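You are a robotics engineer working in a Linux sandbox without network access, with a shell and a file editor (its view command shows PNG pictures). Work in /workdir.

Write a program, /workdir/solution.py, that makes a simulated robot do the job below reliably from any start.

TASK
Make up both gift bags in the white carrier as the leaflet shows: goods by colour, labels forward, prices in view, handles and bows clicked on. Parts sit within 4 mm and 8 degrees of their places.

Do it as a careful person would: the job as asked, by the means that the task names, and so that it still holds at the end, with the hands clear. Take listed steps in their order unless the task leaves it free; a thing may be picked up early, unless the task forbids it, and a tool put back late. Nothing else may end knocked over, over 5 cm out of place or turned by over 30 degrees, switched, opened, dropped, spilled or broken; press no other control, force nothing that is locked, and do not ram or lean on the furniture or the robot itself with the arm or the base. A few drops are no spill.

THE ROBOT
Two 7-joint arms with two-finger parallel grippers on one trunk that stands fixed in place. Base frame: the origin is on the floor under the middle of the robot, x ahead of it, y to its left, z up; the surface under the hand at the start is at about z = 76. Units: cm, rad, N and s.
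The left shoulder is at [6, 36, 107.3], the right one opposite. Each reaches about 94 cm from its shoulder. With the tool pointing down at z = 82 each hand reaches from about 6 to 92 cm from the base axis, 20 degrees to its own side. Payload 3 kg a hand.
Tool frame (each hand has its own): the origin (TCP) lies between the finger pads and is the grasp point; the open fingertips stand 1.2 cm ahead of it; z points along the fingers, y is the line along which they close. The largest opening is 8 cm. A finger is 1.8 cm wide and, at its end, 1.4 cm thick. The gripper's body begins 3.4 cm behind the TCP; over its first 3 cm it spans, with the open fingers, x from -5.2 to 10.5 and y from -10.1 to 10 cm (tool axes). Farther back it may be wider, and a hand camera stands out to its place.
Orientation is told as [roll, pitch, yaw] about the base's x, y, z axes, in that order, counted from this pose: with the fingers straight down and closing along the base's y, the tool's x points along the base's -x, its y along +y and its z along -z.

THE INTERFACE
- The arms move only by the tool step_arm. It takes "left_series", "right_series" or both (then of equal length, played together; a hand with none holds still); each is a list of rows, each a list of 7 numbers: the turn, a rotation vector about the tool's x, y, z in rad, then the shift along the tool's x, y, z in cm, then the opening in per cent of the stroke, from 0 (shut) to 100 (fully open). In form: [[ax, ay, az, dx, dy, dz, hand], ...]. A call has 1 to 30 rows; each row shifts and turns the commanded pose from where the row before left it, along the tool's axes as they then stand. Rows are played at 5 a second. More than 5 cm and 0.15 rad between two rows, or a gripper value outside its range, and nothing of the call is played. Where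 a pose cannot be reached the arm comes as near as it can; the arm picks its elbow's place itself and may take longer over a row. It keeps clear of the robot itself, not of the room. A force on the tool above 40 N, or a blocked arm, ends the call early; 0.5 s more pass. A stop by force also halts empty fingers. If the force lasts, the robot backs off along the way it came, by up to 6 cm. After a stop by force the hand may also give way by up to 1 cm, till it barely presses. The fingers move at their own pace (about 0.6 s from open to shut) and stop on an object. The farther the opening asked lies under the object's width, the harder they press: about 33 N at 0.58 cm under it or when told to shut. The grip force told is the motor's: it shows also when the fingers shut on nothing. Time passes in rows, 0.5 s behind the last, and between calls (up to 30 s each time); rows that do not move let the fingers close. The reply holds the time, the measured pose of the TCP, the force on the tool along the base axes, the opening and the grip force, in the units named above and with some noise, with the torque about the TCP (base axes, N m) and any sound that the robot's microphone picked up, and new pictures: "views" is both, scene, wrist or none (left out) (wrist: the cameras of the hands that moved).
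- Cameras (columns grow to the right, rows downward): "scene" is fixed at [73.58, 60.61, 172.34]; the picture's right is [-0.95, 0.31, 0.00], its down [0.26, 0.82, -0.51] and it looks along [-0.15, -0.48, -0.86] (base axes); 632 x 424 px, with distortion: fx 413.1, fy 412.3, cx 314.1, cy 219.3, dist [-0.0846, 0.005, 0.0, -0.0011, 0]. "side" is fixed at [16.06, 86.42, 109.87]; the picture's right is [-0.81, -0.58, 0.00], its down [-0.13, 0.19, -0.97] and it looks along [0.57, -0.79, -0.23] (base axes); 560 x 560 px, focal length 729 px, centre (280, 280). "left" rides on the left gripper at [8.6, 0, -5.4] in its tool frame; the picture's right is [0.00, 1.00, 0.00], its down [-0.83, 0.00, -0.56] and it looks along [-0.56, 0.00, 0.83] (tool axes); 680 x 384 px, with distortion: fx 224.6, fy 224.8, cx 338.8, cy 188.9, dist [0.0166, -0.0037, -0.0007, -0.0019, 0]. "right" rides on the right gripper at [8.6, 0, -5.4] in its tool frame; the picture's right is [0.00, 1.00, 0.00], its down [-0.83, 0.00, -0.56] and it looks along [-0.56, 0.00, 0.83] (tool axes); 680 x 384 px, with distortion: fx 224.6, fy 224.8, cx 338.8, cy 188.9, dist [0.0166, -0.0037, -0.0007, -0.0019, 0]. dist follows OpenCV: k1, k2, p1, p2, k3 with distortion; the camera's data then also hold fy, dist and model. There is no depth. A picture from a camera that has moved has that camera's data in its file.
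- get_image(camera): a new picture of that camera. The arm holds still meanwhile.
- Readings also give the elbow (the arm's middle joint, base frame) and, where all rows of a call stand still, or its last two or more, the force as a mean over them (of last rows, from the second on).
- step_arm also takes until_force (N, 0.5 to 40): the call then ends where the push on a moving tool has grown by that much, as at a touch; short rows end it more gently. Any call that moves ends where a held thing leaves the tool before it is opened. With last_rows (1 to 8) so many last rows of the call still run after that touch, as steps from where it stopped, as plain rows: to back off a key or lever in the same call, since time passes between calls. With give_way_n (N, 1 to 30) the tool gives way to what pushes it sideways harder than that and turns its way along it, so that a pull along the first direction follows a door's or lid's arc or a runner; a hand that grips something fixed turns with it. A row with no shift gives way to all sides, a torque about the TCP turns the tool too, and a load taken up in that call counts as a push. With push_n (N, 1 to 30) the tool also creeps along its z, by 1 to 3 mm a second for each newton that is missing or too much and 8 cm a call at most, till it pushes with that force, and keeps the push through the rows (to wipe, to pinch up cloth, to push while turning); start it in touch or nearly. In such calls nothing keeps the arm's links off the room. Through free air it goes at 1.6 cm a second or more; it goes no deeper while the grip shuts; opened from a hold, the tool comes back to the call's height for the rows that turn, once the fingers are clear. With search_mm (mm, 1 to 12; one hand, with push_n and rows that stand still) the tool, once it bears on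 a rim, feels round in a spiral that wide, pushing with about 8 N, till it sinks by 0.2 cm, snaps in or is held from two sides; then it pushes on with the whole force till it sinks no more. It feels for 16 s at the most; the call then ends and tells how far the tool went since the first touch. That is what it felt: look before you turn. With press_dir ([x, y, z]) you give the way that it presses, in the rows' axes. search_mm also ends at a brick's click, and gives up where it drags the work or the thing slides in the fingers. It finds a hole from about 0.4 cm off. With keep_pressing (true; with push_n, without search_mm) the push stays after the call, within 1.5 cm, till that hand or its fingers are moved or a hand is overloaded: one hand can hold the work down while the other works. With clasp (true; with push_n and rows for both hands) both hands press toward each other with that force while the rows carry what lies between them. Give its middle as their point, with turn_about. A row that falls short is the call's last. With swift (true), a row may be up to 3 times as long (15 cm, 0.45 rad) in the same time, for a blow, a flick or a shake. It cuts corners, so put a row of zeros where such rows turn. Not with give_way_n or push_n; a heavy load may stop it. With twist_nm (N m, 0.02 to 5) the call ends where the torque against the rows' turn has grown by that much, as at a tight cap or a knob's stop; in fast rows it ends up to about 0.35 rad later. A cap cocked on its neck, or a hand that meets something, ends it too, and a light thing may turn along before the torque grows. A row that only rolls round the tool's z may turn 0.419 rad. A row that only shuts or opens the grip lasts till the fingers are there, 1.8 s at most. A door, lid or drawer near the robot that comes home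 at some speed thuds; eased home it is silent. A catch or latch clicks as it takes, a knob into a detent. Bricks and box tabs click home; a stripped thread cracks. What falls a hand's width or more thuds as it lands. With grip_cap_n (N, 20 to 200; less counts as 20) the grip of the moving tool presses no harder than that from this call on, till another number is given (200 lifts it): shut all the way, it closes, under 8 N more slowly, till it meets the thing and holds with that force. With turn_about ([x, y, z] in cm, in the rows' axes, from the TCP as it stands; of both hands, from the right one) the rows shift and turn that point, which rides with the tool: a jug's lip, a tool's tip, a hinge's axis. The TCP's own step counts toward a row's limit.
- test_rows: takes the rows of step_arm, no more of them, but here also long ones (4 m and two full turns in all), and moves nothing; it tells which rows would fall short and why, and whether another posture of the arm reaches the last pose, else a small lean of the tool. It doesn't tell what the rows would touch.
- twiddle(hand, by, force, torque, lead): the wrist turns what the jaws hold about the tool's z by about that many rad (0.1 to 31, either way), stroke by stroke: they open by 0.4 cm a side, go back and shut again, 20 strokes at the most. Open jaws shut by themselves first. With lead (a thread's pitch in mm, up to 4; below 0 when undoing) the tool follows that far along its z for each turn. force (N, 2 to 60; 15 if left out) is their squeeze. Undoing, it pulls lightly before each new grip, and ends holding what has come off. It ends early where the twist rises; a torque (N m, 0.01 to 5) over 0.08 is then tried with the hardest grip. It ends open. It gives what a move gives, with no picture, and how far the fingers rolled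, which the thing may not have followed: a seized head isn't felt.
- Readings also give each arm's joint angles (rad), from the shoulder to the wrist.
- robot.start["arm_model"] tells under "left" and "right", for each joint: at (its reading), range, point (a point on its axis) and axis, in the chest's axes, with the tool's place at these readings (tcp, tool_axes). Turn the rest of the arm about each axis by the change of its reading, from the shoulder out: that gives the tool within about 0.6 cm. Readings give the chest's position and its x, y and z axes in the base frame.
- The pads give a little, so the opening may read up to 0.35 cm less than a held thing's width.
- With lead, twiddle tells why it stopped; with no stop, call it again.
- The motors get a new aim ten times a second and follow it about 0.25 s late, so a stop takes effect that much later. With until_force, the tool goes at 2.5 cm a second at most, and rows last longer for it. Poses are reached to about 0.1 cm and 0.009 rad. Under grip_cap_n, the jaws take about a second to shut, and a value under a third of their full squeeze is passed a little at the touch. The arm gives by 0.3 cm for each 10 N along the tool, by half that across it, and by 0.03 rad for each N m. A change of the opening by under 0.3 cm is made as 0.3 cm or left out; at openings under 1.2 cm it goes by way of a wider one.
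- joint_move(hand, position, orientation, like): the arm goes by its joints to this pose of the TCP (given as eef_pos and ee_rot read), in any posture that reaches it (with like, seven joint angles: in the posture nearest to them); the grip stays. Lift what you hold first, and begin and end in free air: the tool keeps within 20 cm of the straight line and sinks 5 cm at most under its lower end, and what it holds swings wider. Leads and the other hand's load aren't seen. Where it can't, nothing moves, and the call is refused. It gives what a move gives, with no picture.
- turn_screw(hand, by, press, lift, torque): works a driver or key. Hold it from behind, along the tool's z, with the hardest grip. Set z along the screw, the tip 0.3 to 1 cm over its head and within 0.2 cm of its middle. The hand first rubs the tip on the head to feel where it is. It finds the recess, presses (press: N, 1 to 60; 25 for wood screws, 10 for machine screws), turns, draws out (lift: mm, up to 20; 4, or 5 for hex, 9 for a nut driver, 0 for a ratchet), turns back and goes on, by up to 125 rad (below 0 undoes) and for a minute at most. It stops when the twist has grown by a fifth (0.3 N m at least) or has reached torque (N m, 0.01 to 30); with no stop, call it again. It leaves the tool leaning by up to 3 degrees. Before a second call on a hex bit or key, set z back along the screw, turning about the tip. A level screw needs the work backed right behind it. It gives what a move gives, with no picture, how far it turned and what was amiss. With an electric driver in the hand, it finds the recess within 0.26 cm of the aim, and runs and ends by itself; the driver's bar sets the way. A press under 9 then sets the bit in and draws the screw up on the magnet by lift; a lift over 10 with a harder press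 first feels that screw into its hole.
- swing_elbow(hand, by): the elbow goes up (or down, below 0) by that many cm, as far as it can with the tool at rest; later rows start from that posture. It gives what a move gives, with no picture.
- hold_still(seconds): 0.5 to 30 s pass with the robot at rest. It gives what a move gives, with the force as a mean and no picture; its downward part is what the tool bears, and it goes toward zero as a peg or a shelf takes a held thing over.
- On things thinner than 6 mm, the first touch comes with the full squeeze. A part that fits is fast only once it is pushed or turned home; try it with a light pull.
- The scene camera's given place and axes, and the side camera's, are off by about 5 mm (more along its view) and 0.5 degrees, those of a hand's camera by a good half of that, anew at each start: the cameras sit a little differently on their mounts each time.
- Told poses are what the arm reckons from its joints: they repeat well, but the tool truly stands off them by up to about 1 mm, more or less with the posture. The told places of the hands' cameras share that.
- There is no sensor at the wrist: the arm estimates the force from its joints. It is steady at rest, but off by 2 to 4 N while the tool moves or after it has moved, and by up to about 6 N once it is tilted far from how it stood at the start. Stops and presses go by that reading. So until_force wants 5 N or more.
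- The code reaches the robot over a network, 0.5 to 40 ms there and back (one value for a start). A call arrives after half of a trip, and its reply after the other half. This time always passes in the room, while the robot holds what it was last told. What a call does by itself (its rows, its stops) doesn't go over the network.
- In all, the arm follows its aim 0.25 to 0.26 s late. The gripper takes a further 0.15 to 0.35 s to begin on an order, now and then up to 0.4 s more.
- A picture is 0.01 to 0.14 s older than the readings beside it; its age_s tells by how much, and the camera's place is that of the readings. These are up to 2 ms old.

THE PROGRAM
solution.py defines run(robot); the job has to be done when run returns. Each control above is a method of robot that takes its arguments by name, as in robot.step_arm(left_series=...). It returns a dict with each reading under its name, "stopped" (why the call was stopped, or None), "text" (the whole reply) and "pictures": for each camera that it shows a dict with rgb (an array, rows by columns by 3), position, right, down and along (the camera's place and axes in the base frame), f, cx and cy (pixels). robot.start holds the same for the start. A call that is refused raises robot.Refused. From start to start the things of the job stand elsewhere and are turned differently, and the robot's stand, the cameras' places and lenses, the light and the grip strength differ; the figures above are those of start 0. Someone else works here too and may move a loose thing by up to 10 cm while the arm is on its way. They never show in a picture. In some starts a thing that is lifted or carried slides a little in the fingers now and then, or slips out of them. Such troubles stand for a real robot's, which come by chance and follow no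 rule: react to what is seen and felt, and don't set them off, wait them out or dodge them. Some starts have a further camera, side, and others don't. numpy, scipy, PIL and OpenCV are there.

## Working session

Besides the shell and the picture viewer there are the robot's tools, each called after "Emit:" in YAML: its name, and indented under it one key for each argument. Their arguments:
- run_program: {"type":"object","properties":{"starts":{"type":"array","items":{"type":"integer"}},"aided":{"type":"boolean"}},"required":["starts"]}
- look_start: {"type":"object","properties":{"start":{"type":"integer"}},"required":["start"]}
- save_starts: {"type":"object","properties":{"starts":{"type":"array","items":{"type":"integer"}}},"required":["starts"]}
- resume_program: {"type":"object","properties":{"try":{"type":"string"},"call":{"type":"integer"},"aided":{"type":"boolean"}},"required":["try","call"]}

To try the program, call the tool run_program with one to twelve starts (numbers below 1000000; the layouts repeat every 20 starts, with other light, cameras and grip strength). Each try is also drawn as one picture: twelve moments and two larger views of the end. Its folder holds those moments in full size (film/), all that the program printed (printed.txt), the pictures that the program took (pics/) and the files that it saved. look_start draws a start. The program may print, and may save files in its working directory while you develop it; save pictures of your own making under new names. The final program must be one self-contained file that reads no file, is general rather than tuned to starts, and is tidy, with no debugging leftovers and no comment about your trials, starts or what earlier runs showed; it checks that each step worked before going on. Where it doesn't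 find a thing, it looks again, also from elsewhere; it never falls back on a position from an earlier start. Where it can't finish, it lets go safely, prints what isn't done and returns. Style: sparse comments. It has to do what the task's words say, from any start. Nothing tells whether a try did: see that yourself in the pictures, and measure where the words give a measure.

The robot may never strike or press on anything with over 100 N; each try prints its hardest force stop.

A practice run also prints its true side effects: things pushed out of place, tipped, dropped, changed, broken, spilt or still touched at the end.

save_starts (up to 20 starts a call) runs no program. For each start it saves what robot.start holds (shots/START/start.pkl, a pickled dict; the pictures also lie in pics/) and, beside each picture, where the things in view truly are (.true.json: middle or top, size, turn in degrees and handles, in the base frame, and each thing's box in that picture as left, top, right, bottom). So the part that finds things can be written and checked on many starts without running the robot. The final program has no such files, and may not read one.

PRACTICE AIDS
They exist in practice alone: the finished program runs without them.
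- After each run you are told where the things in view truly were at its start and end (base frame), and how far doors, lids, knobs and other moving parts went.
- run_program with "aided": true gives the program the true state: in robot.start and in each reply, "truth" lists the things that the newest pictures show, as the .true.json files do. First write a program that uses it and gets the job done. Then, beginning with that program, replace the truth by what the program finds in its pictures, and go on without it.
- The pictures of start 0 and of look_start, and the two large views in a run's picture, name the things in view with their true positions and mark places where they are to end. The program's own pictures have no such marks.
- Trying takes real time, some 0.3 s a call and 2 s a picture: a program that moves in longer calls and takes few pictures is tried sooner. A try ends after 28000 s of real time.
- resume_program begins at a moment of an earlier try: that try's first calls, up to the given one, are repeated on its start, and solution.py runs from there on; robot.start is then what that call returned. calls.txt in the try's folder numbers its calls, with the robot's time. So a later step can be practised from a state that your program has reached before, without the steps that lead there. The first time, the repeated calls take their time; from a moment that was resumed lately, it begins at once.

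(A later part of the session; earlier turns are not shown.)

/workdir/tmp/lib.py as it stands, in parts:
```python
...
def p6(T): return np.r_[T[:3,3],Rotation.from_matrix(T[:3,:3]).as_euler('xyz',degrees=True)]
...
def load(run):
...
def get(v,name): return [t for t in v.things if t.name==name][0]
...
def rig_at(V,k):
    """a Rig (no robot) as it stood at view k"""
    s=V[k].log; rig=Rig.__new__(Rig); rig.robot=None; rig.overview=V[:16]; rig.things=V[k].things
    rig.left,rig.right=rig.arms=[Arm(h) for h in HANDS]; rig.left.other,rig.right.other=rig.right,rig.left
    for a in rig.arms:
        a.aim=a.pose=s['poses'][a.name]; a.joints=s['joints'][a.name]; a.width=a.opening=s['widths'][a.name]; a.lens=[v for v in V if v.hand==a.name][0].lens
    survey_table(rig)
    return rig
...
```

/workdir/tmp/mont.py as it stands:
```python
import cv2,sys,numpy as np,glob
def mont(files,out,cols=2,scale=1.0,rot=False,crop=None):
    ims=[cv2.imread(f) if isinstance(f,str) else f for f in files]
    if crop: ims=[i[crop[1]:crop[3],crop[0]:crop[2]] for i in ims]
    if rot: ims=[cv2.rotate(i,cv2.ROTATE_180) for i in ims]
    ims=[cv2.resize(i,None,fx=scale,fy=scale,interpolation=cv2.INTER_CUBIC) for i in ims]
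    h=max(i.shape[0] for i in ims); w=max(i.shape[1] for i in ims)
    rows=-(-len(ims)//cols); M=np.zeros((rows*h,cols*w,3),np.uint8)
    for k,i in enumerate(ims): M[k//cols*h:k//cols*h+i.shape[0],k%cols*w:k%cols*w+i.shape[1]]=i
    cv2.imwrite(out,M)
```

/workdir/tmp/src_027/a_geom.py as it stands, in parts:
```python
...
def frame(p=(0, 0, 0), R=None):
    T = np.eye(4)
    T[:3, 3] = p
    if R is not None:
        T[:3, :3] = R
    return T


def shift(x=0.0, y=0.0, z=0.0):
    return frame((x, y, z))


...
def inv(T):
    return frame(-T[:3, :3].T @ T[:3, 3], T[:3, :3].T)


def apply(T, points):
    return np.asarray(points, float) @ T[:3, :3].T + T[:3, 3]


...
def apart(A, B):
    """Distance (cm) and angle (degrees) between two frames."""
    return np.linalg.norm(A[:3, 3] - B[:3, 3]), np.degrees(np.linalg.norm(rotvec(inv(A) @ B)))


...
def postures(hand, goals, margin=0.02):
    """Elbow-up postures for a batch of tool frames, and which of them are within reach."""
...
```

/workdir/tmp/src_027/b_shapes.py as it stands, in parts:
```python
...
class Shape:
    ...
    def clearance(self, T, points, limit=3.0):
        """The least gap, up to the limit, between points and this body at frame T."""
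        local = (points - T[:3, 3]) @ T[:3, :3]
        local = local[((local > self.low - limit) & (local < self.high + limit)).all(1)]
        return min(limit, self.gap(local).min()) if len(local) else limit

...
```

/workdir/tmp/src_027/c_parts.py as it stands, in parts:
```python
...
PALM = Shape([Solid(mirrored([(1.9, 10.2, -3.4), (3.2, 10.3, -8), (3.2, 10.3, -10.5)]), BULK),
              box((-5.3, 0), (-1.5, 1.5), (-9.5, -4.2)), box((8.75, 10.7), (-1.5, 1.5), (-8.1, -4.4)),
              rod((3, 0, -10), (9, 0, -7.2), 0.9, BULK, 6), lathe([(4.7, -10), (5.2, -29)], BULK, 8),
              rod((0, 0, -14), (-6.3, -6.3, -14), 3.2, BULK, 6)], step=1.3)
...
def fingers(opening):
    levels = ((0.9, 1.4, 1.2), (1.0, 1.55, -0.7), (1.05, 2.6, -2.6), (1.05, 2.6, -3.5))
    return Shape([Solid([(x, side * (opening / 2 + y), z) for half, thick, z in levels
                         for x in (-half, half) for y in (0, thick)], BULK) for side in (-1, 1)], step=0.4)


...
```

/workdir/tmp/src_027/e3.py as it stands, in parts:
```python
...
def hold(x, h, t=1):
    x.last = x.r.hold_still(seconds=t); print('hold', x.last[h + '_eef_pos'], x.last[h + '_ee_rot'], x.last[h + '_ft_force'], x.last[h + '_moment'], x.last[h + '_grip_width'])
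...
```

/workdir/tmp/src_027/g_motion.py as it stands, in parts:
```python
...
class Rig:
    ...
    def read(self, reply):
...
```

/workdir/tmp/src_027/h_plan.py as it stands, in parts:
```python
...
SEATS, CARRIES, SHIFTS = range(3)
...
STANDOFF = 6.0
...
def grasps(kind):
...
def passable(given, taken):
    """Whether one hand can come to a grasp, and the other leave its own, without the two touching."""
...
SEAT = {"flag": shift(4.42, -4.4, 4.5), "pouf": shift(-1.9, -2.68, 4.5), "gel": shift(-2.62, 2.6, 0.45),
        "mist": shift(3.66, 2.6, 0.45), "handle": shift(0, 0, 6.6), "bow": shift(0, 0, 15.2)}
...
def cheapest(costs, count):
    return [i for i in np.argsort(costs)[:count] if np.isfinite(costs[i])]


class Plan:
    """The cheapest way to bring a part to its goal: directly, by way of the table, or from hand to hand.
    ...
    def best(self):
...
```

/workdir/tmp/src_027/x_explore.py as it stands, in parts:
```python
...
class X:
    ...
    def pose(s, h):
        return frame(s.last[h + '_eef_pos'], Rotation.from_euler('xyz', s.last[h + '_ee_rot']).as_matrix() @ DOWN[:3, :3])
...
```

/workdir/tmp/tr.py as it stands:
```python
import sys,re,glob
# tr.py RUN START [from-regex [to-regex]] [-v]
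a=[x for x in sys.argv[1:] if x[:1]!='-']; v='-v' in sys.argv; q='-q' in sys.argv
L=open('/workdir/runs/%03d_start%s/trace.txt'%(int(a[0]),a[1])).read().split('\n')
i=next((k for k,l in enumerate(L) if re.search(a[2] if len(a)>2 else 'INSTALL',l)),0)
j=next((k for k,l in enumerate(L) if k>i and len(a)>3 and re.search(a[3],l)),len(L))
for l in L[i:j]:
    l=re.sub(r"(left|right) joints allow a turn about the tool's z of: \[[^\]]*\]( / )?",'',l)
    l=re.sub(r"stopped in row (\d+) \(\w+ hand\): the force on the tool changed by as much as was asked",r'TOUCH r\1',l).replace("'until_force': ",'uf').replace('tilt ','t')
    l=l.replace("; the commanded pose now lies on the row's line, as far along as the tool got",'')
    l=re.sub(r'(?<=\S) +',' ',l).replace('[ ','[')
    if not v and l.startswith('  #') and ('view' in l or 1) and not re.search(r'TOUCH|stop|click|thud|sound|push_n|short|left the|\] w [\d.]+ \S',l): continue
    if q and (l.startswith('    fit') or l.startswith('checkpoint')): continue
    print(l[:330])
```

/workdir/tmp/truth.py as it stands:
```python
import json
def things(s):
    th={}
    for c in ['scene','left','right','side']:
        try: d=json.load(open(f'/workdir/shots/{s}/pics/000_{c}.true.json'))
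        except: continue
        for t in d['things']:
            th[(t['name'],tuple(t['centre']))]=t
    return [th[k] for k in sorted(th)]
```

```bash
cd /workdir && python tmp/tr.py 28 176 "ORANGE TOTE INSTALL" "PURPLE TOTE" | cut -c1-200 | head -30; echo ...; python tmp/tr.py 28 176 "ORANGE BOW INSTALL" -q | cut -c1-200 | head -70; cat tmp/vw.py; python tmp/vw.py 28 176 "orange tote" 480 3 33 34 35 36 37 38
```

```text
ORANGE TOTE INSTALL
checkpoint 70
 orange tote fetch right seat c4.4 w0.3 [0.00 -5.20 8.60|180.0 30.0 0.0]
    fit [32] orange tote s0.45 n319 d [-0.11 -0.04 -0.02|-0.1 -0.0 -0.3] err [0.02 0.12 -0.01] yaw -0.1 t0.2/0 
 orange tote seat
    fit [33, 34, 35] orange tote s0.26/0.27/0.07/0.26 n374 d [-0.00 -0.00 -0.00|0.0 0.0 0.0] err [-0.03 0.14 -0. ] yaw 0.0 t0.1/0 LOST
    fit [33, 34, 35] carrier s0.86/0.85/0.86 n1122 d [-0.07 -0.04 0.03|-0.3 0.1 -0.0] err [-0.02 0.07 -0. ] yaw -0.1 t0.3/0 
   !! seat Astray the orange tote is not where it was
 orange tote seat
    fit [36, 37, 38] orange tote s0.30/0.25/0.07/0.30 n430 d [-0.00 0.00 -0.00|0.0 0.0 0.0] err [-0.03 0.15 0.03] yaw 0.0 t0.4/0 LOST
    fit [36, 37, 38] carrier s0.86/0.86/0.86 n1124 d [-0.01 -0.00 0.01|0.0 0.0 0.0] err [-0.03 0.08 0.01] yaw -0.1 t0.3/0 
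   !! seat Astray the orange tote is not where it was
 orange tote seat
    fit [39, 40, 41] orange tote s0.30/0.27/0.07/0.30 n447 d [0.00 -0.00 -0.00|0.0 0.0 0.0] err [-0.12 0.16 0.03] yaw 0.0 t0.4/0 LOST
    fit [39, 40, 41] carrier s0.86/0.86/0.86 n1132 d [0.01 0.01 0.01|0.1 -0.0 -0.0] err [-0.01 0.07 0.02] yaw -0.1 t0.2/0 
  #107 243.5 r 10 {uf6} [73.78 -19.79 85.55] F [-1.5 0.8 2.1] w 0.29 TOUCH r6
   height 0.04
 orange tote verify
    fit [42, 43] orange tote s0.44/0.41/0.44 n530 d [0.08 0.11 -0.06|-0.1 -0.4 0.1] err [-0.02 0.07 0. ] yaw 0.0 t0.2/0 
    fit [42, 43] carrier s0.85/0.84/0.85 n794 d [0.01 0.05 0.01|-0.1 -0.0 -0.0] err [0.04 0.06 0.03] yaw -0.1 t0.1/0 
 = orange tote [0.16 0.05 -0.04|-0.0 -0.1 0.1] True real 385s
...
ORANGE BOW INSTALL
 orange bow inspect
    find orange bow True s0.47 [75.38 -34.30 79.59|111.4 5.5 167.7] err [-0.11 0.05 -0.18] yaw 0.7 t111.3/105
 orange bow fetch right pass c10.7 w1.8 [0.00 0.37 -0.18|0.0 48.2 -90.0]
 orange bow hand_over right pass c9.2 w1.8 [0.04 0.40 -0.24|-0.3 47.9 -90.6]
   !! hand_over Trouble no free way for the left hand
 orange bow hand_over right pass c9.2 w1.8 [-0.04 0.57 -0.14|5.4 53.6 -85.1]
 orange bow put_down
 orange bow rest
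   !! rest Trouble no free way for the orange bow
  #647 1432.6 l 30 {uf6} [65.08 1.26 94.86] F [1.1 -0.1 1.4] w 1.8 TOUCH r11
  #648 1434.0 l 2 [65.09 1.27 94.86] F [1.5 0. 1. ] w 5.4 heard: thud
 = orange bow [-17.25 -12.70 -1.11|139.2 -0.1 -34.0] False real 1945s
ORANGE BOW INSTALL
 orange bow seek
    find orange bow True s0.56 [57.22 -2.06 76.90|-82.3 1.1 -59.9] err [0.02 -0.03 -0.03] yaw 0.1 t82.3/82
 orange bow inspect
    find orange bow False s0.40 err [0.02 -0.03 -0.03] yaw 0.1 t82.3/82
 orange bow fetch left pass c5.4 w1.8 [0.00 -0.98 -0.05|0.0 78.2 90.0]
 orange bow hand_over left pass c3.3 w1.8 [-0.10 -0.96 -0.15|-0.3 78.3 89.7]
 orange bow seat
  #753 1703.7 r 7 {uf6} [78.94 -19.89 105.3 ] F [-0.2 0.8 2.3] w 3.28 TOUCH r7
   height 0.81
  #757 1708.6 r 7 {uf6} [79.01 -19.94 105.29] F [-0.8 0.6 1.3] w 3.28 TOUCH r7
   height 0.80
  #761 1713.5 r 7 {uf6} [78.79 -19.89 105.39] F [0.8 0.3 1.1] w 3.28 TOUCH r7
   height 0.91
  #765 1718.6 r 7 {uf6} [78.96 -19.91 105.43] F [-0.3 0.4 1.1] w 3.28 TOUCH r7
   height 0.94
  #770 1725.5 r 8 {uf6} [78.93 -20. 104.49] F [-2.2 -1.7 0. ] w 3.28 heard: snap / TOUCH r6
   height 0.01
 orange bow verify
 = orange bow [-0.51 -0.09 0.14|0.8 2.8 0.7] True real 2274s

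exec(open('/workdir/tmp/lib.py').read())
# vw.py RUN START 'name' size cols ids...   (name '-' = whole pictures)
V=load('/workdir/runs/%03d_start%s'%(int(sys.argv[1]),sys.argv[2])); name=sys.argv[3]; ims=[]
for k in map(int,sys.argv[6:]):
    if name=='-': ims.append(cv2.resize(upr(V[k]),None,fx=float(sys.argv[4]),fy=float(sys.argv[4]),interpolation=cv2.INTER_AREA)); continue
    nxt=name.endswith('+'); t=get(V[min(len(V)-1,int(name.split('@')[1]))] if '@' in name else V[k],name.split('@')[0])
    ims.append(overlay(V[k],[(t.shape,t.pose)],3,size=int(sys.argv[4]),text=str(k)))
sheet(ims,int(sys.argv[5]))
```

View /workdir/tmp/o.png

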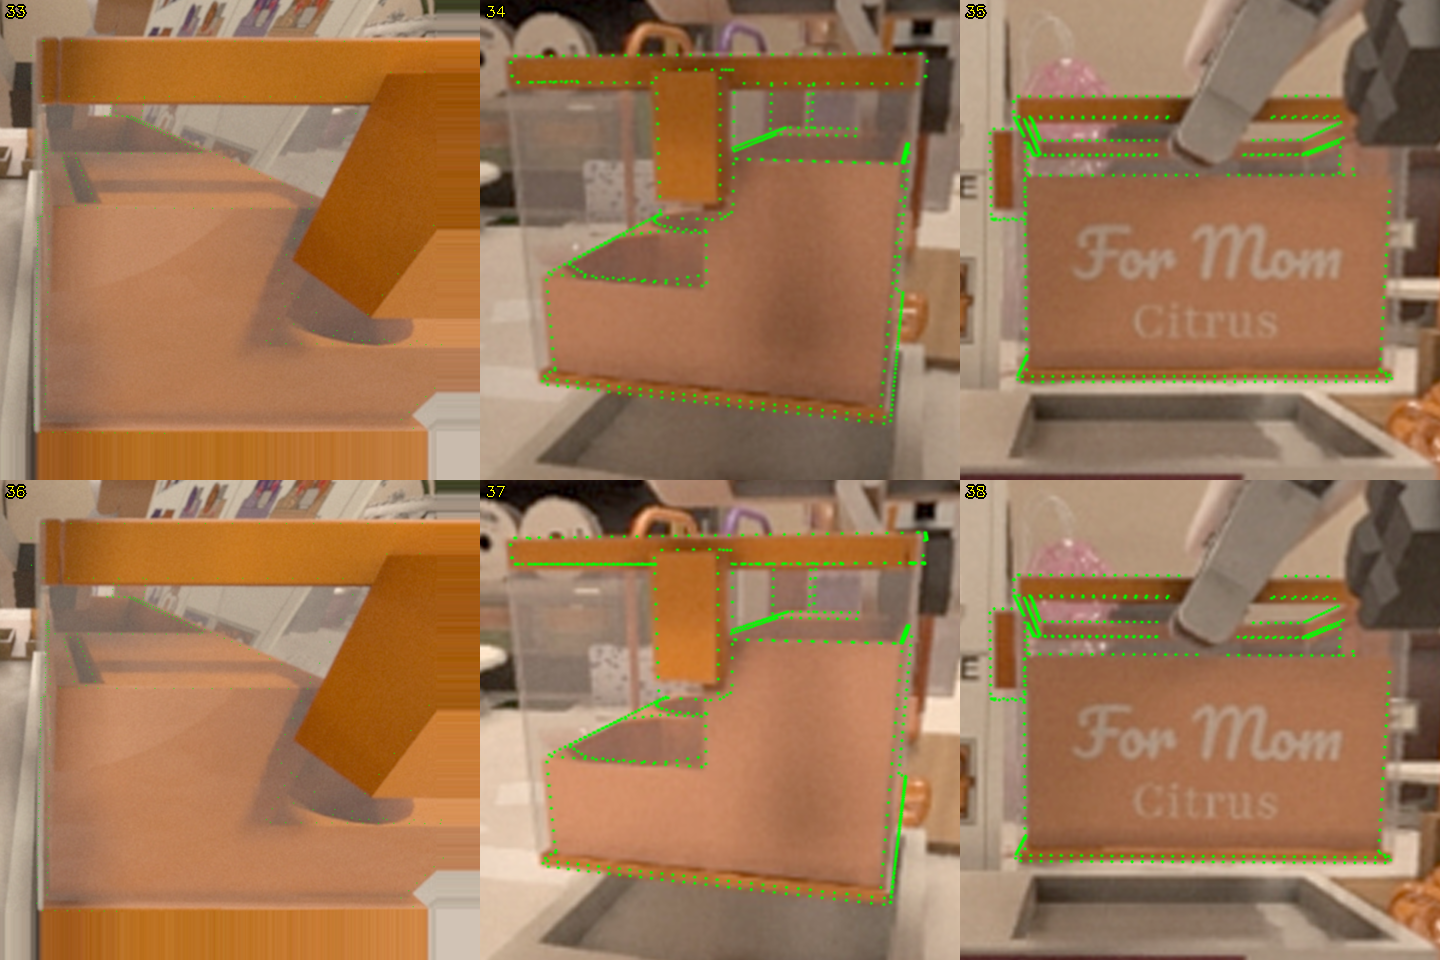

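```bash
cd /workdir && python tmp/tr.py 28 176 "ORANGE BOW INSTALL" "orange bow seek" -v | cut -c1-200 | tail -62; cat tmp/plan.py
```

```text
  #603 1271.4 r 26 [75.82 -31.21 96.2 ] F [-0.3 -0.2 0.9] w 7.96 
  #604 view 163 r
    find orange bow True s0.47 [75.38 -34.30 79.59|111.4 5.5 167.7] err [-0.11 0.05 -0.18] yaw 0.7 t111.3/105
 orange bow fetch right pass c10.7 w1.8 [0.00 0.37 -0.18|0.0 48.2 -90.0]
  #605 1285.1 r 29 [74.36 -36.37 85.51] F [0.1 -0.3 2.2] w 3.2 
  #606 view 164 r
    fit [164] orange bow s0.53 n93 d [-0.07 0.00 0.11|-0.0 0.2 -0.1] err [-0.01 0.14 -0.21] yaw 0.9 t111.3/105 
  #607 1286.4 r 3 [74.74 -35.64 84.18] F [0. -0.4 1. ] w 3.2 
  #608 1288.3 r 7 {uf7} [75.23 -34.84 81.43] F [-0.7 -0.8 2.5] w 3.2 
  #609 1290.3 r 7 {uf6} [75.42 -34.28 79.99] F [-0.1 -1. 1.9] w 3.2 
  #610 1291.4 r 2 [75.39 -34.27 80.02] F [-1.3 -0.8 2.9] w 1.12 
  #611 1293.0 r 5 [75.37 -34.24 82.95] F [0.4 0.9 -0.9] w 1.08 
 orange bow hand_over right pass c9.2 w1.8 [0.04 0.40 -0.24|-0.3 47.9 -90.6]
  #612 1299.4 r 27 [65.61 -1.77 102.89] F [0.7 -2.2 1.2] w 1.08 
  #613 view 165 r
  #614 1304.2 l 20 [66.77 9.07 93.67] F [2.1 1.1 1.1] w 7.99 
  #615 view 166 l
  #616 1312.0 l 30 [31.59 14.02 86.03] F [0.5 1.1 -0.2] w 7.99 
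  #617 1318.5 l 30 [43.47 4.35 95.85] F [-1.4 3.7 0.8] w 7.99 
  #618 1321.4 l 12 [55.21 -5.89 93.77] F [-3.7 3.2 0. ] w 7.99 
  #619 view 167 l
    fit [165, 166, 167] orange bow s0.42/0.39/0.37/0.44 n116 d [0.29 0.20 -0.07|-5.9 3.3 -1.2] err [-0.18 -0.16 -0.1 ] yaw 2.7 t147.8/147 
   !! hand_over Trouble no free way for the left hand
  #620 1323.6 r 3 [65.61 -1.79 102.89] F [0.1 -0.5 1. ] w 1.08 
 orange bow hand_over right pass c9.2 w1.8 [-0.04 0.57 -0.14|5.4 53.6 -85.1]
  #621 1330.0 r 25 [40.12 -44.1 112. ] F [0.9 -1.3 -0.3] w 1.08 
  #622 1335.8 l 25 [40.18 44.16 111.87] F [1.8 0.9 -0.9] w 5.36 
  #623 1341.1 r 24 [65.49 -1.87 102.77] F [1. -1.4 0.5] w 1.08 
  #624 view 168 r
  #625 1345.9 l 20 [66.18 9.52 94.04] F [3. 0.7 2.1] w 7.99 
  #626 view 169 l
  #627 1353.2 l 30 [35.76 13.07 83.87] F [0.8 1.9 0.5] w 7.99 
  #628 1359.8 l 30 [50.93 -3.41 91.76] F [-2.9 4.4 -0.1] w 7.99 
  #629 1362.1 l 9 [54.54 -5.48 94.18] F [-3.4 2.1 2.3] w 7.99 
  #630 view 170 l
    fit [168, 169, 170] orange bow s0.39/0.37/0.35/0.39 n101 d [0.09 -0.10 -0.09|2.0 0.3 -0.2] err [-0.12 -0.29 -0.09] yaw 3.3 t139.3/137 
  #631 1370.8 l 30 [34.34 14.55 87.05] F [-0.1 3.2 -1.3] w 5.36 
  #632 1377.3 l 30 [46.42 3.16 98.22] F [1.2 0.7 1.1] w 5.36 
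  #633 1380.8 l 15 [66.03 6.86 97.08] F [1.1 0.3 1.5] w 5.36 
  #634 view 171 l
  #635 view 172 r
    fit [171, 172] orange bow s0.38 n64 d [-0.02 -0.14 -0.33|0.0 -0.2 0.1] err [0.15 -0.46 0.07] yaw 3.1 t139.3/137 
  #636 1382.1 l 3 [66.07 5.37 97.92] F [1.6 1.6 0.6] w 5.36 
  #637 1384.0 l 7 {uf7} [65.45 2.58 98.86] F [2.6 2.3 2. ] w 5.36 
  #638 1385.8 l 6 {uf6} [65.16 1.21 99.5 ] F [2.6 1.1 1.5] w 5.36 
  #639 1387.1 l 2 [64.99 1.2 99.59] F [-3.7 1.5 4.4] w 2.45 
  #640 1389.4 r 2 [65.79 -2.09 102.56] F [-0.5 -0.7 1.8] w 3.2 
  #641 1391.4 r 7 [64.4 -1.55 108.68] F [0. 0.3 0.1] w 3.17 
  #642 1392.5 l 3 [65.1 1.25 99.46] F [1.4 -0.7 1.9] w 1.84 
  #643 1399.7 l 3 [65.1 1.25 99.46] F [1.4 -0.8 1.9] w 1.84 
  #644 1406.5 l 3 [65.1 1.25 99.46] F [1.4 -0.8 1.9] w 1.84 
  #645 1413.5 l 3 [65.1 1.25 99.46] F [1.4 -0.8 2. ] w 1.84 
 orange bow put_down
 orange bow rest
  #646 1429.8 r 22 [40.09 -44.17 112.01] F [1.3 -0.2 0.7] w 3.17 
   !! rest Trouble no free way for the orange bow
  #647 1432.6 l 30 {uf6} [65.08 1.26 94.86] F [1.1 -0.1 1.4] w 1.8 TOUCH r11
  #648 1434.0 l 2 [65.09 1.27 94.86] F [1.5 0. 1. ] w 5.4 heard: thud
  #649 1435.7 l 6 [66.29 6.75 92.71] F [1.6 0.4 1.3] w 5.4 
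 = orange bow [-17.25 -12.70 -1.11|139.2 -0.1 -34.0] False real 1945s
ORANGE BOW INSTALL
checkpoint 649
exec(open('tmp/lib.py').read())
RUN={int(r.split('start')[1])%20:r for r in glob.glob('runs/00[789]*')}
def world(s):
    rig=Rig(type('R',(),{'start':pickle.load(open(f'shots/{s}/start.pkl','rb'))})); rig.overview=load(RUN[s])[:16]
    D=[Thing(*t[:3]) for t in pickle.load(open(f'tmp/det{s}.pkl','rb'))]; T=[Thing(*t) for t in pickle.load(open(f'tmp/true{s}.pkl','rb'))]
    rig.things=T+[t for t in D if t.kind in('leaflet','tray','board')]; survey_table(rig)
    for t in T:
        if t.kind=='flag': t.pose=upright(*t.pose[:3,3],heading(t.pose[:3,0]))
        if t.kind=='bow' or t.kind=='mist' and not standing(t.pose):
            t.pose=[d for d in D if d.name==t.name][0].pose
            if t.kind=='mist': t.pose=t.pose@turn(EZ,heading(t.pose[2,:2])-90)
    for f,c in zip(sorted([t for t in T if t.kind=='flag'],key=lambda t:t.pose[0,3]),('orange','purple')): f.name=c+' flag'
    return rig,{t.name:t for t in rig.things}
def simulate(rig,p,goal):
    txt=''
    for _ in range(8):
        st=plan(rig,p,goal)
        if st is None: txt+='!!NONE'; break
        if not p.holder: txt+='%s(%.1f w%.1f%s)'%(st.arm.name[0].upper(),st.cost,st.grasp.width,'~'*(st.grasp.use==SHIFTS)); a,g=st.arm,st.grasp
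        elif st.action=='seat': break
        elif st.action=='rest':
            p.holder.load=None; p.holder=None; p.pose=st.pose; txt+='_%d,%d%s_'%(*p.middle[:2],'' if standing(p.pose) else 'ly')
            if goal is None and standing(p.pose): break
            continue
        else: p.holder.load=None; a,g=p.holder.other,st.taken; p.pose=st.pose; txt+='>'+a.name[0].upper()+'%.0f'%np.degrees(np.arccos(-g.frame[2,2]))
        p.holder=a; a.load=p; a.grasp=g; a.grip=inv(g.frame)
    if p.holder: p.holder.load=None; p.holder=None
    return txt
if __name__=='__main__':
  for s in map(int,sys.argv[2:]):
    rig,by=world(s); out=[]; t0=time.time()
    for p in rig.things:
        if p.kind=='mist' and not standing(p.pose) and (sys.argv[1]=='all' or 'mist' in sys.argv[1]): out.append('early '+simulate(rig,p,None))
    for k in ('tote','flag','pouf','gel','mist','handle','bow'):
        for c in (('orange','purple') if k in('tote','flag','pouf') else COLOURS):
            p=by[c+' '+k]; goal=by['carrier'].pose@POCKETS[COLOURS.index(c)] if k=='tote' else by[c+(' handle' if k=='bow' else ' tote')].pose@SEAT[k]
            if sys.argv[1]=='all' or k in sys.argv[1]: out.append(c[0]+'.'+k[:2]+' '+simulate(rig,p,goal))
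            p.pose=goal
    print(s,'%.0fs e%d'%(time.time()-t0,rig.brink),' '.join(o for o in out),flush=True)
```

```bash
cd /workdir && cat src/g_motion.py
```

```text
# ---------------------------------------------------------------- moving the arms

class Trouble(Exception):
    """A step did not go as meant."""


class Arm:
    def __init__(self, name):
        self.name, self.side, self.lens = name, 1 if name == "left" else -1, Lens()
        self.home = upright(40, 44 * self.side, 112, 0) @ DOWN
        self.opening = 8.0
        self.aim = self.pose = self.joints = self.width = self.force = self.other = None
        self.load = self.grip = self.grasp = None

    def disown(self):
        if self.load.holder is self:
            self.load.squash(1)
            self.load.holder = None
        self.load = None

    def bodies(self):
        return [(fingers(round(self.width, 1)), self.pose), (PALM, self.pose)]


def links(hand, q):
    """Tool frames, and the centres of balls that fill the arm behind the hand."""
    T, points, axes = chain(hand, q)
    elbow, wrist, across = points[:, 3], points[:, 5], axes[:, 5]
    balls = [wrist + t * (elbow - wrist) + s * 6 * (1 - t) * across for t in (0, 0.2, 0.4) for s in (-1, 0, 1)]
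    balls += [wrist + t * (elbow - wrist) for t in (0.6, 0.8, 1)] + [(wrist + T[:, :3, 3] - 20.7 * T[:, :3, 2]) / 2]
    return T, np.stack(balls, 1)


def bulk_of(hand, q):
    """Centres of balls that fill a whole arm, down to its foot."""
    shoulder, elbow = chain(hand, q[None])[1][0, [0, 3]]
    foot = shoulder + (2, -2 * np.sign(shoulder[1]), -32)
    return np.vstack([links(hand, q[None])[1][0], np.linspace(shoulder, elbow, 5)[1:-1], np.linspace(foot, foot + 32 * EZ, 6)])


def strain(q):
    """How awkward postures are: near a joint's end, or with the forearm rolled far."""
    near = np.clip(0.5 - np.minimum(q - JOINT_LOW, JOINT_HIGH - q), 0, None)
    return 10 * (near ** 2).sum(-1) + 0.25 * q[..., 4] ** 2 + 0.3 * q[..., 2] ** 2


class Space:
    """All that one arm has to keep clear of, as points."""
    BALL = 6.5

    def __init__(self, things, arm, other=None):
        """The other arm is given as its tool frame, posture and opening."""
        self.arm, clouds = arm, [apply(t.pose, t.shape.skin) for t in things]
        self.balls = None
        if other:
            clouds += [apply(other[0], shape.skin) for shape in (PALM, fingers(round(other[2], 1)))]
            self.balls = bulk_of(arm.other.name, other[1])
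        self.points = np.vstack(clouds)
        self.tree = cKDTree(self.points)

    def near(self, T, shape):
        return self.points[self.tree.query_ball_point(apply(T, shape.middle), shape.radius + 2, return_sorted=False)]

    def room(self, T, shape):
        """The clearance of a body, up to 3 cm."""
        room = min(shape.clearance(T, self.near(T, shape)), apply(T, shape.corners)[:, 2].min() - TABLE)
        if self.balls is not None:
            room = min(room, shape.clearance(T, self.balls, self.BALL + 4) - self.BALL - 1)
        return room

    def least(self, shape, frames, need):
        """What a body has to spare, beyond the clearance needed, at the tightest of these frames; else zero."""
        spare = np.inf
        for T in frames:
            spare = min(spare, self.room(T, shape) - need)
            if spare <= 0:
                return 0
        return spare

    def ball_room(self, balls):
        room = np.minimum(self.tree.query(balls, distance_upper_bound=self.BALL + 5)[0], balls[..., 2] - TABLE)
        if self.balls is not None:
            room = np.minimum(room, np.linalg.norm(balls[..., None, :] - self.balls, axis=-1).min(-1) - self.BALL - 2)
        return room - self.BALL

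    def arm_room(self, q):
        return self.ball_room(links(self.arm.name, q)[1]).min(1)

    def hand_room(self, T, opening, load=None, sag=0):
        """The clearance of the hand and its load (shape, grip), also if that should slide down by the sag."""
        room = min(self.room(T, PALM), self.room(T, fingers(round(opening, 1))))
        if load:
            room = min(room, self.room(T @ load[1], load[0]))
        if load and sag > 1:
            room = min(room, self.room(shift(0, 0, -sag) @ T @ load[1], load[0]) + 1)
        return room


def pace(frames):
    """The running count of rows that a chain of frames needs."""
    far = np.linalg.norm(np.diff(frames[:, :3, 3], axis=0), axis=1) / 4.0
    wide = np.linalg.norm(rotvec(frames[:-1, :3, :3].transpose(0, 2, 1) @ frames[1:, :3, :3]), axis=1) / 0.125
    return np.r_[0, np.cumsum(np.maximum(far, wide) + 1e-6)]


def eased(rows):
    """Fractions of the way for a move of so many rows, with a gentle start and end."""
    steps = np.ones(int(rows) + 2)
    steps[[0, -1]] = 0.5
    return np.cumsum(steps) / steps.sum()


def between(A, B, fractions):
    turning = rotvec(inv(A) @ B)
    return [frame(A[:3, 3] + f * (B[:3, 3] - A[:3, 3]), A[:3, :3] @ spin(f * turning)) for f in fractions]


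def route(arm, goal, posture, space, brink):
    """Tool frames to the goal along straight legs in joint space that touch nothing, or None."""
    load, opening = arm.load and (arm.load.shape, arm.grip), max(arm.opening, arm.width)
    ends, stances = np.array([arm.aim, goal]), np.array([arm.joints, posture])
    rooms = np.minimum([space.hand_room(T, opening, load) for T in ends], space.arm_room(stances))
    if rooms[1] < -0.3:
        return None
    rooms = np.minimum(rooms, [space.hand_room(T, opening, load) for T in chain(arm.name, stances)[0]])

    def free(q, margin, sag):
        """Whether postures keep the margin; less is asked near the ends."""
        frames = chain(arm.name, q)[0]
        away = frames[:, None, :3, 3] - ends[:, :3, 3]
        need = (np.minimum(rooms, margin / 2) - 0.15 + margin / 10 * np.linalg.norm(away, axis=2)).min(1).clip(None, margin)
        sags = np.linalg.norm(away[..., :2], axis=2).min(1).clip(0, sag)
        return (space.arm_room(q) >= need).all() and all(
            space.hand_room(frames[i], opening, load, sags[i]) >= need[i] for i in np.argsort(np.arange(len(q)) % 4))

    def leg(a, b, margin, sag):
        fine = np.linspace(0, 1, 40)
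        rows = pace(chain(arm.name, a + fine[:, None] * (b - a))[0])
        along = lambda fractions: a + np.interp(fractions * rows[-1], rows, fine)[:, None] * (b - a)
        if free(along(np.linspace(0, 1, int(2 * rows[-1]) + 3)), margin, sag):
            return list(chain(arm.name, along(eased(rows[-1] * 2 / margin)))[0])

    def search(lifts, *spare):
        """The shortest way by postures near the two ends; a load is kept over the table where that can be done."""
        stops = [postures(arm.name, [arm.home])[0][0]]
        for T, q in zip(ends, stances):
            frames = np.array([moved(T, by) for by in (*lifts, -9 * T[:3, 2], -5 * T[:3, 2])])
            stops += list(solve_arm(arm.name, frames, np.tile(q, (len(frames), 1)), 15)[0])
        stops, legs = np.array([*stances, *(q for q in stops if free(q[None], *spare))]), {}
        lengths = np.linalg.norm((stops[:, None] - stops) * (2.5, 2.5, 1, 2, 0.7, 1, 0.7), axis=2) + 0.05
        lengths += bool(load) * np.clip(brink + 4 - chain(arm.name, stops)[0][:, 0, 3], 0, 5)
        for _ in range(400):
            before, way = dijkstra(lengths, indices=0, return_predecessors=True)[1], [1]
            while way[0] > 0:
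                way.insert(0, before[way[0]])
            if way[0] < 0:
                break
            pairs = list(zip(way, way[1:]))
            for i, j in pairs[:1] + pairs[:0:-1]:
                legs[i, j] = legs.get((i, j)) or leg(stops[i], stops[j], *spare)
                if not legs[i, j]:
                    lengths[i, j] = lengths[j, i] = np.inf
                    break
            else:
                return [T for pair in pairs for T in legs[pair]][:-1] + [goal]

    usual = [(0, 0, 6), (0, 0, 14), (-10, 0, 5), (-12, 0, 14), (-22, 8 * arm.side, 22), (0, 0, 19), (0, 0, 24)]
    wider = usual + list(itertools.product((-12, -5, 0), (-8, 0, 8), (3, 10)))
    tries = [(usual, 2.0, 3)] + [(wider, 1.2, 3)] * bool(load) + [(wider, 1.2, 0)]
    return next(filter(None, (search(*terms) for terms in tries)), None)


class Rig:
    """The two arms, their cameras, and the things known to be about them."""
    SHORT = "the pose was not reached"

    def __init__(self, robot):
        self.robot, self.things, self.fences, self.overview, self.clicks = robot, [], [], [], 0
        self.brink = 0.0
        self.left, self.right = self.arms = [Arm(h) for h in HANDS]
        self.left.other, self.right.other = self.right, self.left
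        self.read(robot.start)
        for arm in self.arms:
            arm.aim = arm.pose

    def read(self, reply):
        self.reply = reply
        self.clicks += sum(line.count("click") + line.count("snap") for line in reply["text"].splitlines() if "heard" in line)
        for arm in self.arms:
            R = Rotation.from_euler("xyz", reply[arm.name + "_ee_rot"]).as_matrix() @ DOWN[:3, :3]
            arm.pose, arm.joints = frame(reply[arm.name + "_eef_pos"], R), np.array(reply[arm.name + "_joint angles"])
            arm.width, arm.force = reply[arm.name + "_grip_width"], np.array(reply[arm.name + "_ft_force"])
            if arm.load:
                arm.load.pose = arm.pose @ arm.grip

    def call(self, control, **arguments):
        try:
            self.read(getattr(self.robot, control)(**{k: v for k, v in arguments.items() if v is not None}))
        except self.robot.Refused as refusal:
            raise Trouble(f"the robot refused a move: {refusal}") from None

    def known(self, *but):
        return [t for t in self.things if t.pose is not None and t not in but]

    def space(self, arm, *but, alone=False, also=()):
        other = None if alone else (arm.other.pose, arm.other.joints, arm.other.width)
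        return Space([*self.known(arm.load, *but), *self.fences, *also], arm, other)

    @contextmanager
    def wary(self, solids, pose=np.eye(4)):
        """Keeps the arms out of a space in which anything may stand."""
        self.fences.append(Thing("unknown", None, pose, Shape(solids, step=2.5)))
        try:
            yield
        finally:
            self.fences.pop()

    def play(self, arm, path, still=0, **options):
        """Leads the tool through these frames; returns why it stopped early, or None."""
        frames = [arm.aim]
        for T in path:
            count = int(np.divide(apart(frames[-1], T), (4.8, 8.3)).max()) + 1
            frames += between(frames[-1], T, np.arange(1, count + 1) / count)
        frames += frames[-1:] * still
        rows = [[*rotvec(D), *D[:3, 3], arm.opening / 0.08] for D in (inv(A) @ B for A, B in zip(frames, frames[1:]))]
        for i in range(0, len(rows), 30):
            self.call("step_arm", **{arm.name + "_series": np.array(rows[i:i + 30]).tolist()}, **options)
            arm.aim = frames[min(i + 30, len(rows))]
            far, wide = apart(arm.pose, arm.aim)
            if self.reply["stopped"] or far > 1.5 or wide > 5:
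                arm.aim = arm.pose
                return self.reply["stopped"] or self.SHORT
        return None

    def slide(self, arm, goal, speed=10.0, **options):
        """A straight move at so many cm a second."""
        far, wide = apart(arm.aim, goal)
        return self.play(arm, between(arm.aim, goal, eased(max(5 * far / speed, wide / 6))), **options)

    def creep(self, arm, goal, speed=4.0, **options):
        """A straight move that makes up for how far the tool now stands from its aim."""
        return self.slide(arm, goal @ inv(arm.pose) @ arm.aim, speed, **options)

    def fell_short(self, stop):
        """Whether a move ended for want of reach, and not at a touch."""
        return bool(stop) and "reach" in stop

    def must(self, stop):
        if stop:
            raise Trouble(stop)

    def reach(self, arm, goal, posture=None, still=2):
        """Moves round all that is known, if there is a way; tells whether there was."""
        if np.less(apart(arm.aim, goal), (0.01, 0.1)).all():
            return True
        if np.less(apart(arm.aim, goal), (0.6, 3)).all():
            return not self.slide(arm, goal, 3)
        if posture is None:
            posture = next((q[0] for q, ok in (postures(arm.name, [goal], m) for m in (0.08, 0.02)) if ok[0]), None)
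        for again in (False, True):
            path = posture is not None and route(arm, goal, posture, self.space(arm), self.brink)
            if not path:
                return False
            stop = self.play(arm, path, still)
            if not stop or again or not self.fell_short(stop):
                break
            with suppress(Trouble):
                self.call("swing_elbow", hand=arm.name, by=20)
        self.must(not self.fell_short(stop) and stop)
        return not stop

    def park(self, arm):
        if not self.reach(arm, arm.home, still=0):
            return False
        easy = postures(arm.name, [arm.home])[0][0]
        for share in (1, 0.5, 1):
            if np.abs(arm.joints - easy).max() > 0.7 and not arm.load:
                like = arm.joints + share * (easy - arm.joints)
                with suppress(Trouble):
                    self.call("joint_move", hand=arm.name, position=arm.home[:3, 3].tolist(), orientation=[0, 0, 0],
                              like=like.tolist())
                    arm.aim = arm.pose
        return True

    def clear(self, arm):
        """Sends the other hand home; this one goes first if it is in the way."""
        return self.park(arm.other) or self.park(arm) and self.park(arm.other)

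    def withdraw(self):
        """Sends the empty hands home, in whichever order works."""
        for arm in self.arms * 2:
            if not arm.load:
                self.park(arm)

    def set_jaws(self, arm, opening, **options):
        arm.opening = float(np.clip(opening, 0, 8))
        return self.play(arm, [], 2, **options)

    def shoot(self, arm):
        picture = self.robot.get_image(camera=arm.name)["pictures"][arm.name]
        return View(picture, arm.lens, arm.bodies()[:1] + arm.other.bodies())


def facing(eye, target, roll=0.0, raised=0.0):
    """The tool frame whose camera looks from the eye to the target, seen so many degrees clear of the fingers."""
    along = unit(np.subtract(target, eye))
    right = unit(np.cross(EZ, along))
    return frame(eye, np.array([right, np.cross(along, right), along]).T) @ turn(EZ, roll) @ turn(EX, -raised) @ inv(CAMERA)
```

```bash
cd /workdir && cat > tmp/b176.py <<'E'
exec(open('/workdir/tmp/lib.py').read())
V=load('/workdir/runs/028_start176'); rig=rig_at(V,173); bow=get(V[172],'orange bow'); 
rig.things=V[172].things; L=rig.left
T=V[173].log['poses']['left']; print(p6(T), V[173].tag)
# left hand pose when it shut: take stand-off orientation
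R=V[171].log['poses']['left'].copy(); R[:3,3]=(64.99,1.2,99.59)
g=inv(bow.pose)@R; print('grip',p6(g))
G=grasps('bow'); n=min(range(len(G)),key=lambda i:np.linalg.norm(G[i].frame-g)); print('nominal',p6(G[n].frame),G[n].use,G[n].width)
seats=[j for j in range(len(G)) if G[j].use==SEATS]
print('nominal passable',[(j,p6(G[j].frame)[3:].round()) for j in seats if passable(G[n],G[j])])
print('actual passable',[j for j in seats if passable(G[n]._replace(frame=g),G[j])])
def why(given,taken):
    out=[given.frame[:3,2]@taken.frame[:3,2],apart(given.frame,taken.frame)[0]]
    for fixed, moving in ((given, taken), (taken, given)):
        tips, palm = (apply(fixed.frame, s.skin) for s in (fingers(round(fixed.width, 1)), PALM))
        out.append(np.min([[PALM.clearance(T, np.vstack([tips, palm])),fingers(moving.opening).clearance(T, palm),min(fingers(round(w, 1)).clearance(T, tips) for w in (moving.opening, moving.width))] for T in (moving.frame, moving.frame @ shift(0, 0, -2), moving.frame @ shift(0, 0, -STANDOFF))],0))
    return out
for j in seats:
    if passable(G[n],G[j]): print(j,why(G[n],G[j]),why(G[n]._replace(frame=g),G[j]))
E
python tmp/b176.py
```

```text
[ 39.97  43.98 111.92 180.     0.11 180.  ] orange bow seek
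grip [ -2.37   0.03   3.77 179.67 -60.02   0.59]
nominal [ -2.46   0.     4.15 180.   -60.     0.  ] 1 3.0
nominal passable [(19, array([180.,  45.,   0.])), (21, array([180.,  60.,   0.])), (22, array([180., -75., 180.])), (23, array([180.,  75.,   0.])), (24, array([  0., -90.,   0.])), (25, array([180.,  90.,   0.]))]
actual passable [19, 21, 22, 23, 25]
19 [np.float64(-0.25881904510252074), np.float64(3.281270180056958), array([2.64, 3.  , 0.58]), array([2.51, 3.  , 0.53])] [np.float64(-0.2592172833788416), np.float64(3.3435963418245005), array([2.3 , 3.  , 0.76]), array([2.23, 3.  , 0.65])]
21 [np.float64(-0.5), np.float64(3.3619360689908775), array([3.  , 3.  , 0.68]), array([3.  , 3.  , 0.51])] [np.float64(-0.500355706362815), np.float64(3.398157001066601), array([3.  , 3.  , 0.77]), array([3. , 3. , 0.6])]
22 [np.float64(-0.7071067811865476), np.float64(3.398467601089001), array([3.  , 3.  , 0.71]), array([2.49, 3.  , 0.53])] [np.float64(-0.7073957148350636), np.float64(3.407756675842857), array([3. , 3. , 0.7]), array([2.51, 3.  , 0.55])]
23 [np.float64(-0.7071067811865476), np.float64(3.398467601089001), array([3.  , 3.  , 0.71]), array([3.  , 3.  , 0.57])] [np.float64(-0.7073957148350636), np.float64(3.407756675842857), array([3. , 3. , 0.7]), array([3.  , 3.  , 0.58])]
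24 [np.float64(-0.8660254037844387), np.float64(3.3898093236993514), array([3.  , 3.  , 0.67]), array([3.  , 3.  , 0.51])] [np.float64(-0.8662278743679946), np.float64(3.372119174714282), array([3.  , 3.  , 0.56]), array([3.  , 3.  , 0.43])]
25 [np.float64(-0.8660254037844387), np.float64(3.3898093236993514), array([3.  , 3.  , 0.67]), array([3.  , 3.  , 0.58])] [np.float64(-0.8662278743679946), np.float64(3.372119174714282), array([3.  , 3.  , 0.56]), array([3.  , 3.  , 0.52])]<sys>:0: UserWarning: Gimbal lock detected. Setting third angle to zero since it is not possible to uniquely determine all angles.
```

```bash
cd /workdir && cat >> tmp/b176.py <<'E'
import warnings; warnings.simplefilter('ignore')
by={t.name:t for t in rig.things}; goal=by['orange handle'].pose@SEAT['bow']
L.pose=L.aim=R; L.joints=postures('left',[R])[0][0]; L.width=L.opening=1.84; L.grasp=G[n]; hold(rig,L,bow)
for slack in (0,.6,1):
    P=Plan(rig,bow,goal,[],slack); print(slack,[(k,j,round(P.last[k,j],1)) for k in (0,1) for j in cheapest(P.last[k],14)])
    m=P.meeting; 
    def mm(k,a,b):
        r=m(k,a,b); print('   meet',k,p6(a.frame).round(),p6(b.frame).round(),r is not None); return r
    P.meeting=mm
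    print(P.best())
E
python tmp/b176.py 2>&1 | tail -30 | cut -c1-250
```

```text
       [-0.54, -0.31, -0.78,  3.07],
       [-0.84,  0.17,  0.51, 97.98],
       [ 0.  ,  0.  ,  0.  ,  1.  ]]), taken=Grasp(frame=array([[ 0.71, -0.  , -0.71,  0.64],
       [ 0.  , -1.  ,  0.  ,  0.  ],
       [-0.71, -0.  , -0.71,  5.24],
       [ 0.  ,  0.  ,  0.  ,  1.  ]]), width=3.8, opening=5.4, cost=np.float64(0.81), use=0))
0.6 [(1, np.int64(13), np.float64(0.3)), (1, np.int64(15), np.float64(0.4)), (1, np.int64(14), np.float64(0.5)), (1, np.int64(12), np.float64(0.6)), (1, np.int64(16), np.float64(0.7)), (1, np.int64(17), np.float64(0.7)), (1, np.int64(19), np.float64(
   meet 0 [ -2.   0.   4. 180. -60.   1.] [  1.   0.   5. 180.  45.   0.] True
Step(cost=np.float64(4.274602965756708), arm=<__main__.Arm object at 0x7f0af1134830>, grasp=Grasp(frame=array([[ 0.5 ,  0.01,  0.87, -2.37],
       [ 0.01, -1.  ,  0.  ,  0.03],
       [ 0.87,  0.  , -0.5 ,  3.77],
       [ 0.  ,  0.  ,  0.  ,  1.  ]]), width=3.0, opening=5.4, cost=np.float64(0.86), use=1), action='pass', pose=array([[-0.02,  0.93, -0.36, 66.56],
       [-0.54, -0.31, -0.78,  3.07],
       [-0.84,  0.17,  0.51, 97.98],
       [ 0.  ,  0.  ,  0.  ,  1.  ]]), taken=Grasp(frame=array([[ 0.71, -0.  , -0.71,  0.64],
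       [ 0.  , -1.  ,  0.  ,  0.  ],
       [-0.71, -0.  , -0.71,  5.24],
       [ 0.  ,  0.  ,  0.  ,  1.  ]]), width=3.8, opening=5.4, cost=np.float64(0.81), use=0))
1 [(1, np.int64(13), np.float64(0.3)), (1, np.int64(15), np.float64(0.4)), (1, np.int64(14), np.float64(0.5)), (1, np.int64(12), np.float64(0.6)), (1, np.int64(16), np.float64(0.7)), (1, np.int64(17), np.float64(0.7)), (1, np.int64(19), np.float64(1.
   meet 0 [ -2.   0.   4. 180. -60.   1.] [  1.   0.   5. 180.  45.   0.] True
Step(cost=np.float64(4.260419429077203), arm=<__main__.Arm object at 0x7f0af1134830>, grasp=Grasp(frame=array([[ 0.5 ,  0.01,  0.87, -2.37],
       [ 0.01, -1.  ,  0.  ,  0.03],
       [ 0.87,  0.  , -0.5 ,  3.77],
       [ 0.  ,  0.  ,  0.  ,  1.  ]]), width=3.0, opening=5.4, cost=np.float64(0.86), use=1), action='pass', pose=array([[-0.02,  0.93, -0.36, 66.56],
       [-0.54, -0.31, -0.78,  3.07],
       [-0.84,  0.17,  0.51, 97.98],
       [ 0.  ,  0.  ,  0.  ,  1.  ]]), taken=Grasp(frame=array([[ 0.71, -0.  , -0.71,  0.64],
       [ 0.  , -1.  ,  0.  ,  0.  ],
       [-0.71, -0.  , -0.71,  5.24],
       [ 0.  ,  0.  ,  0.  ,  1.  ]]), width=3.8, opening=5.4, cost=np.float64(0.81), use=0))
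```

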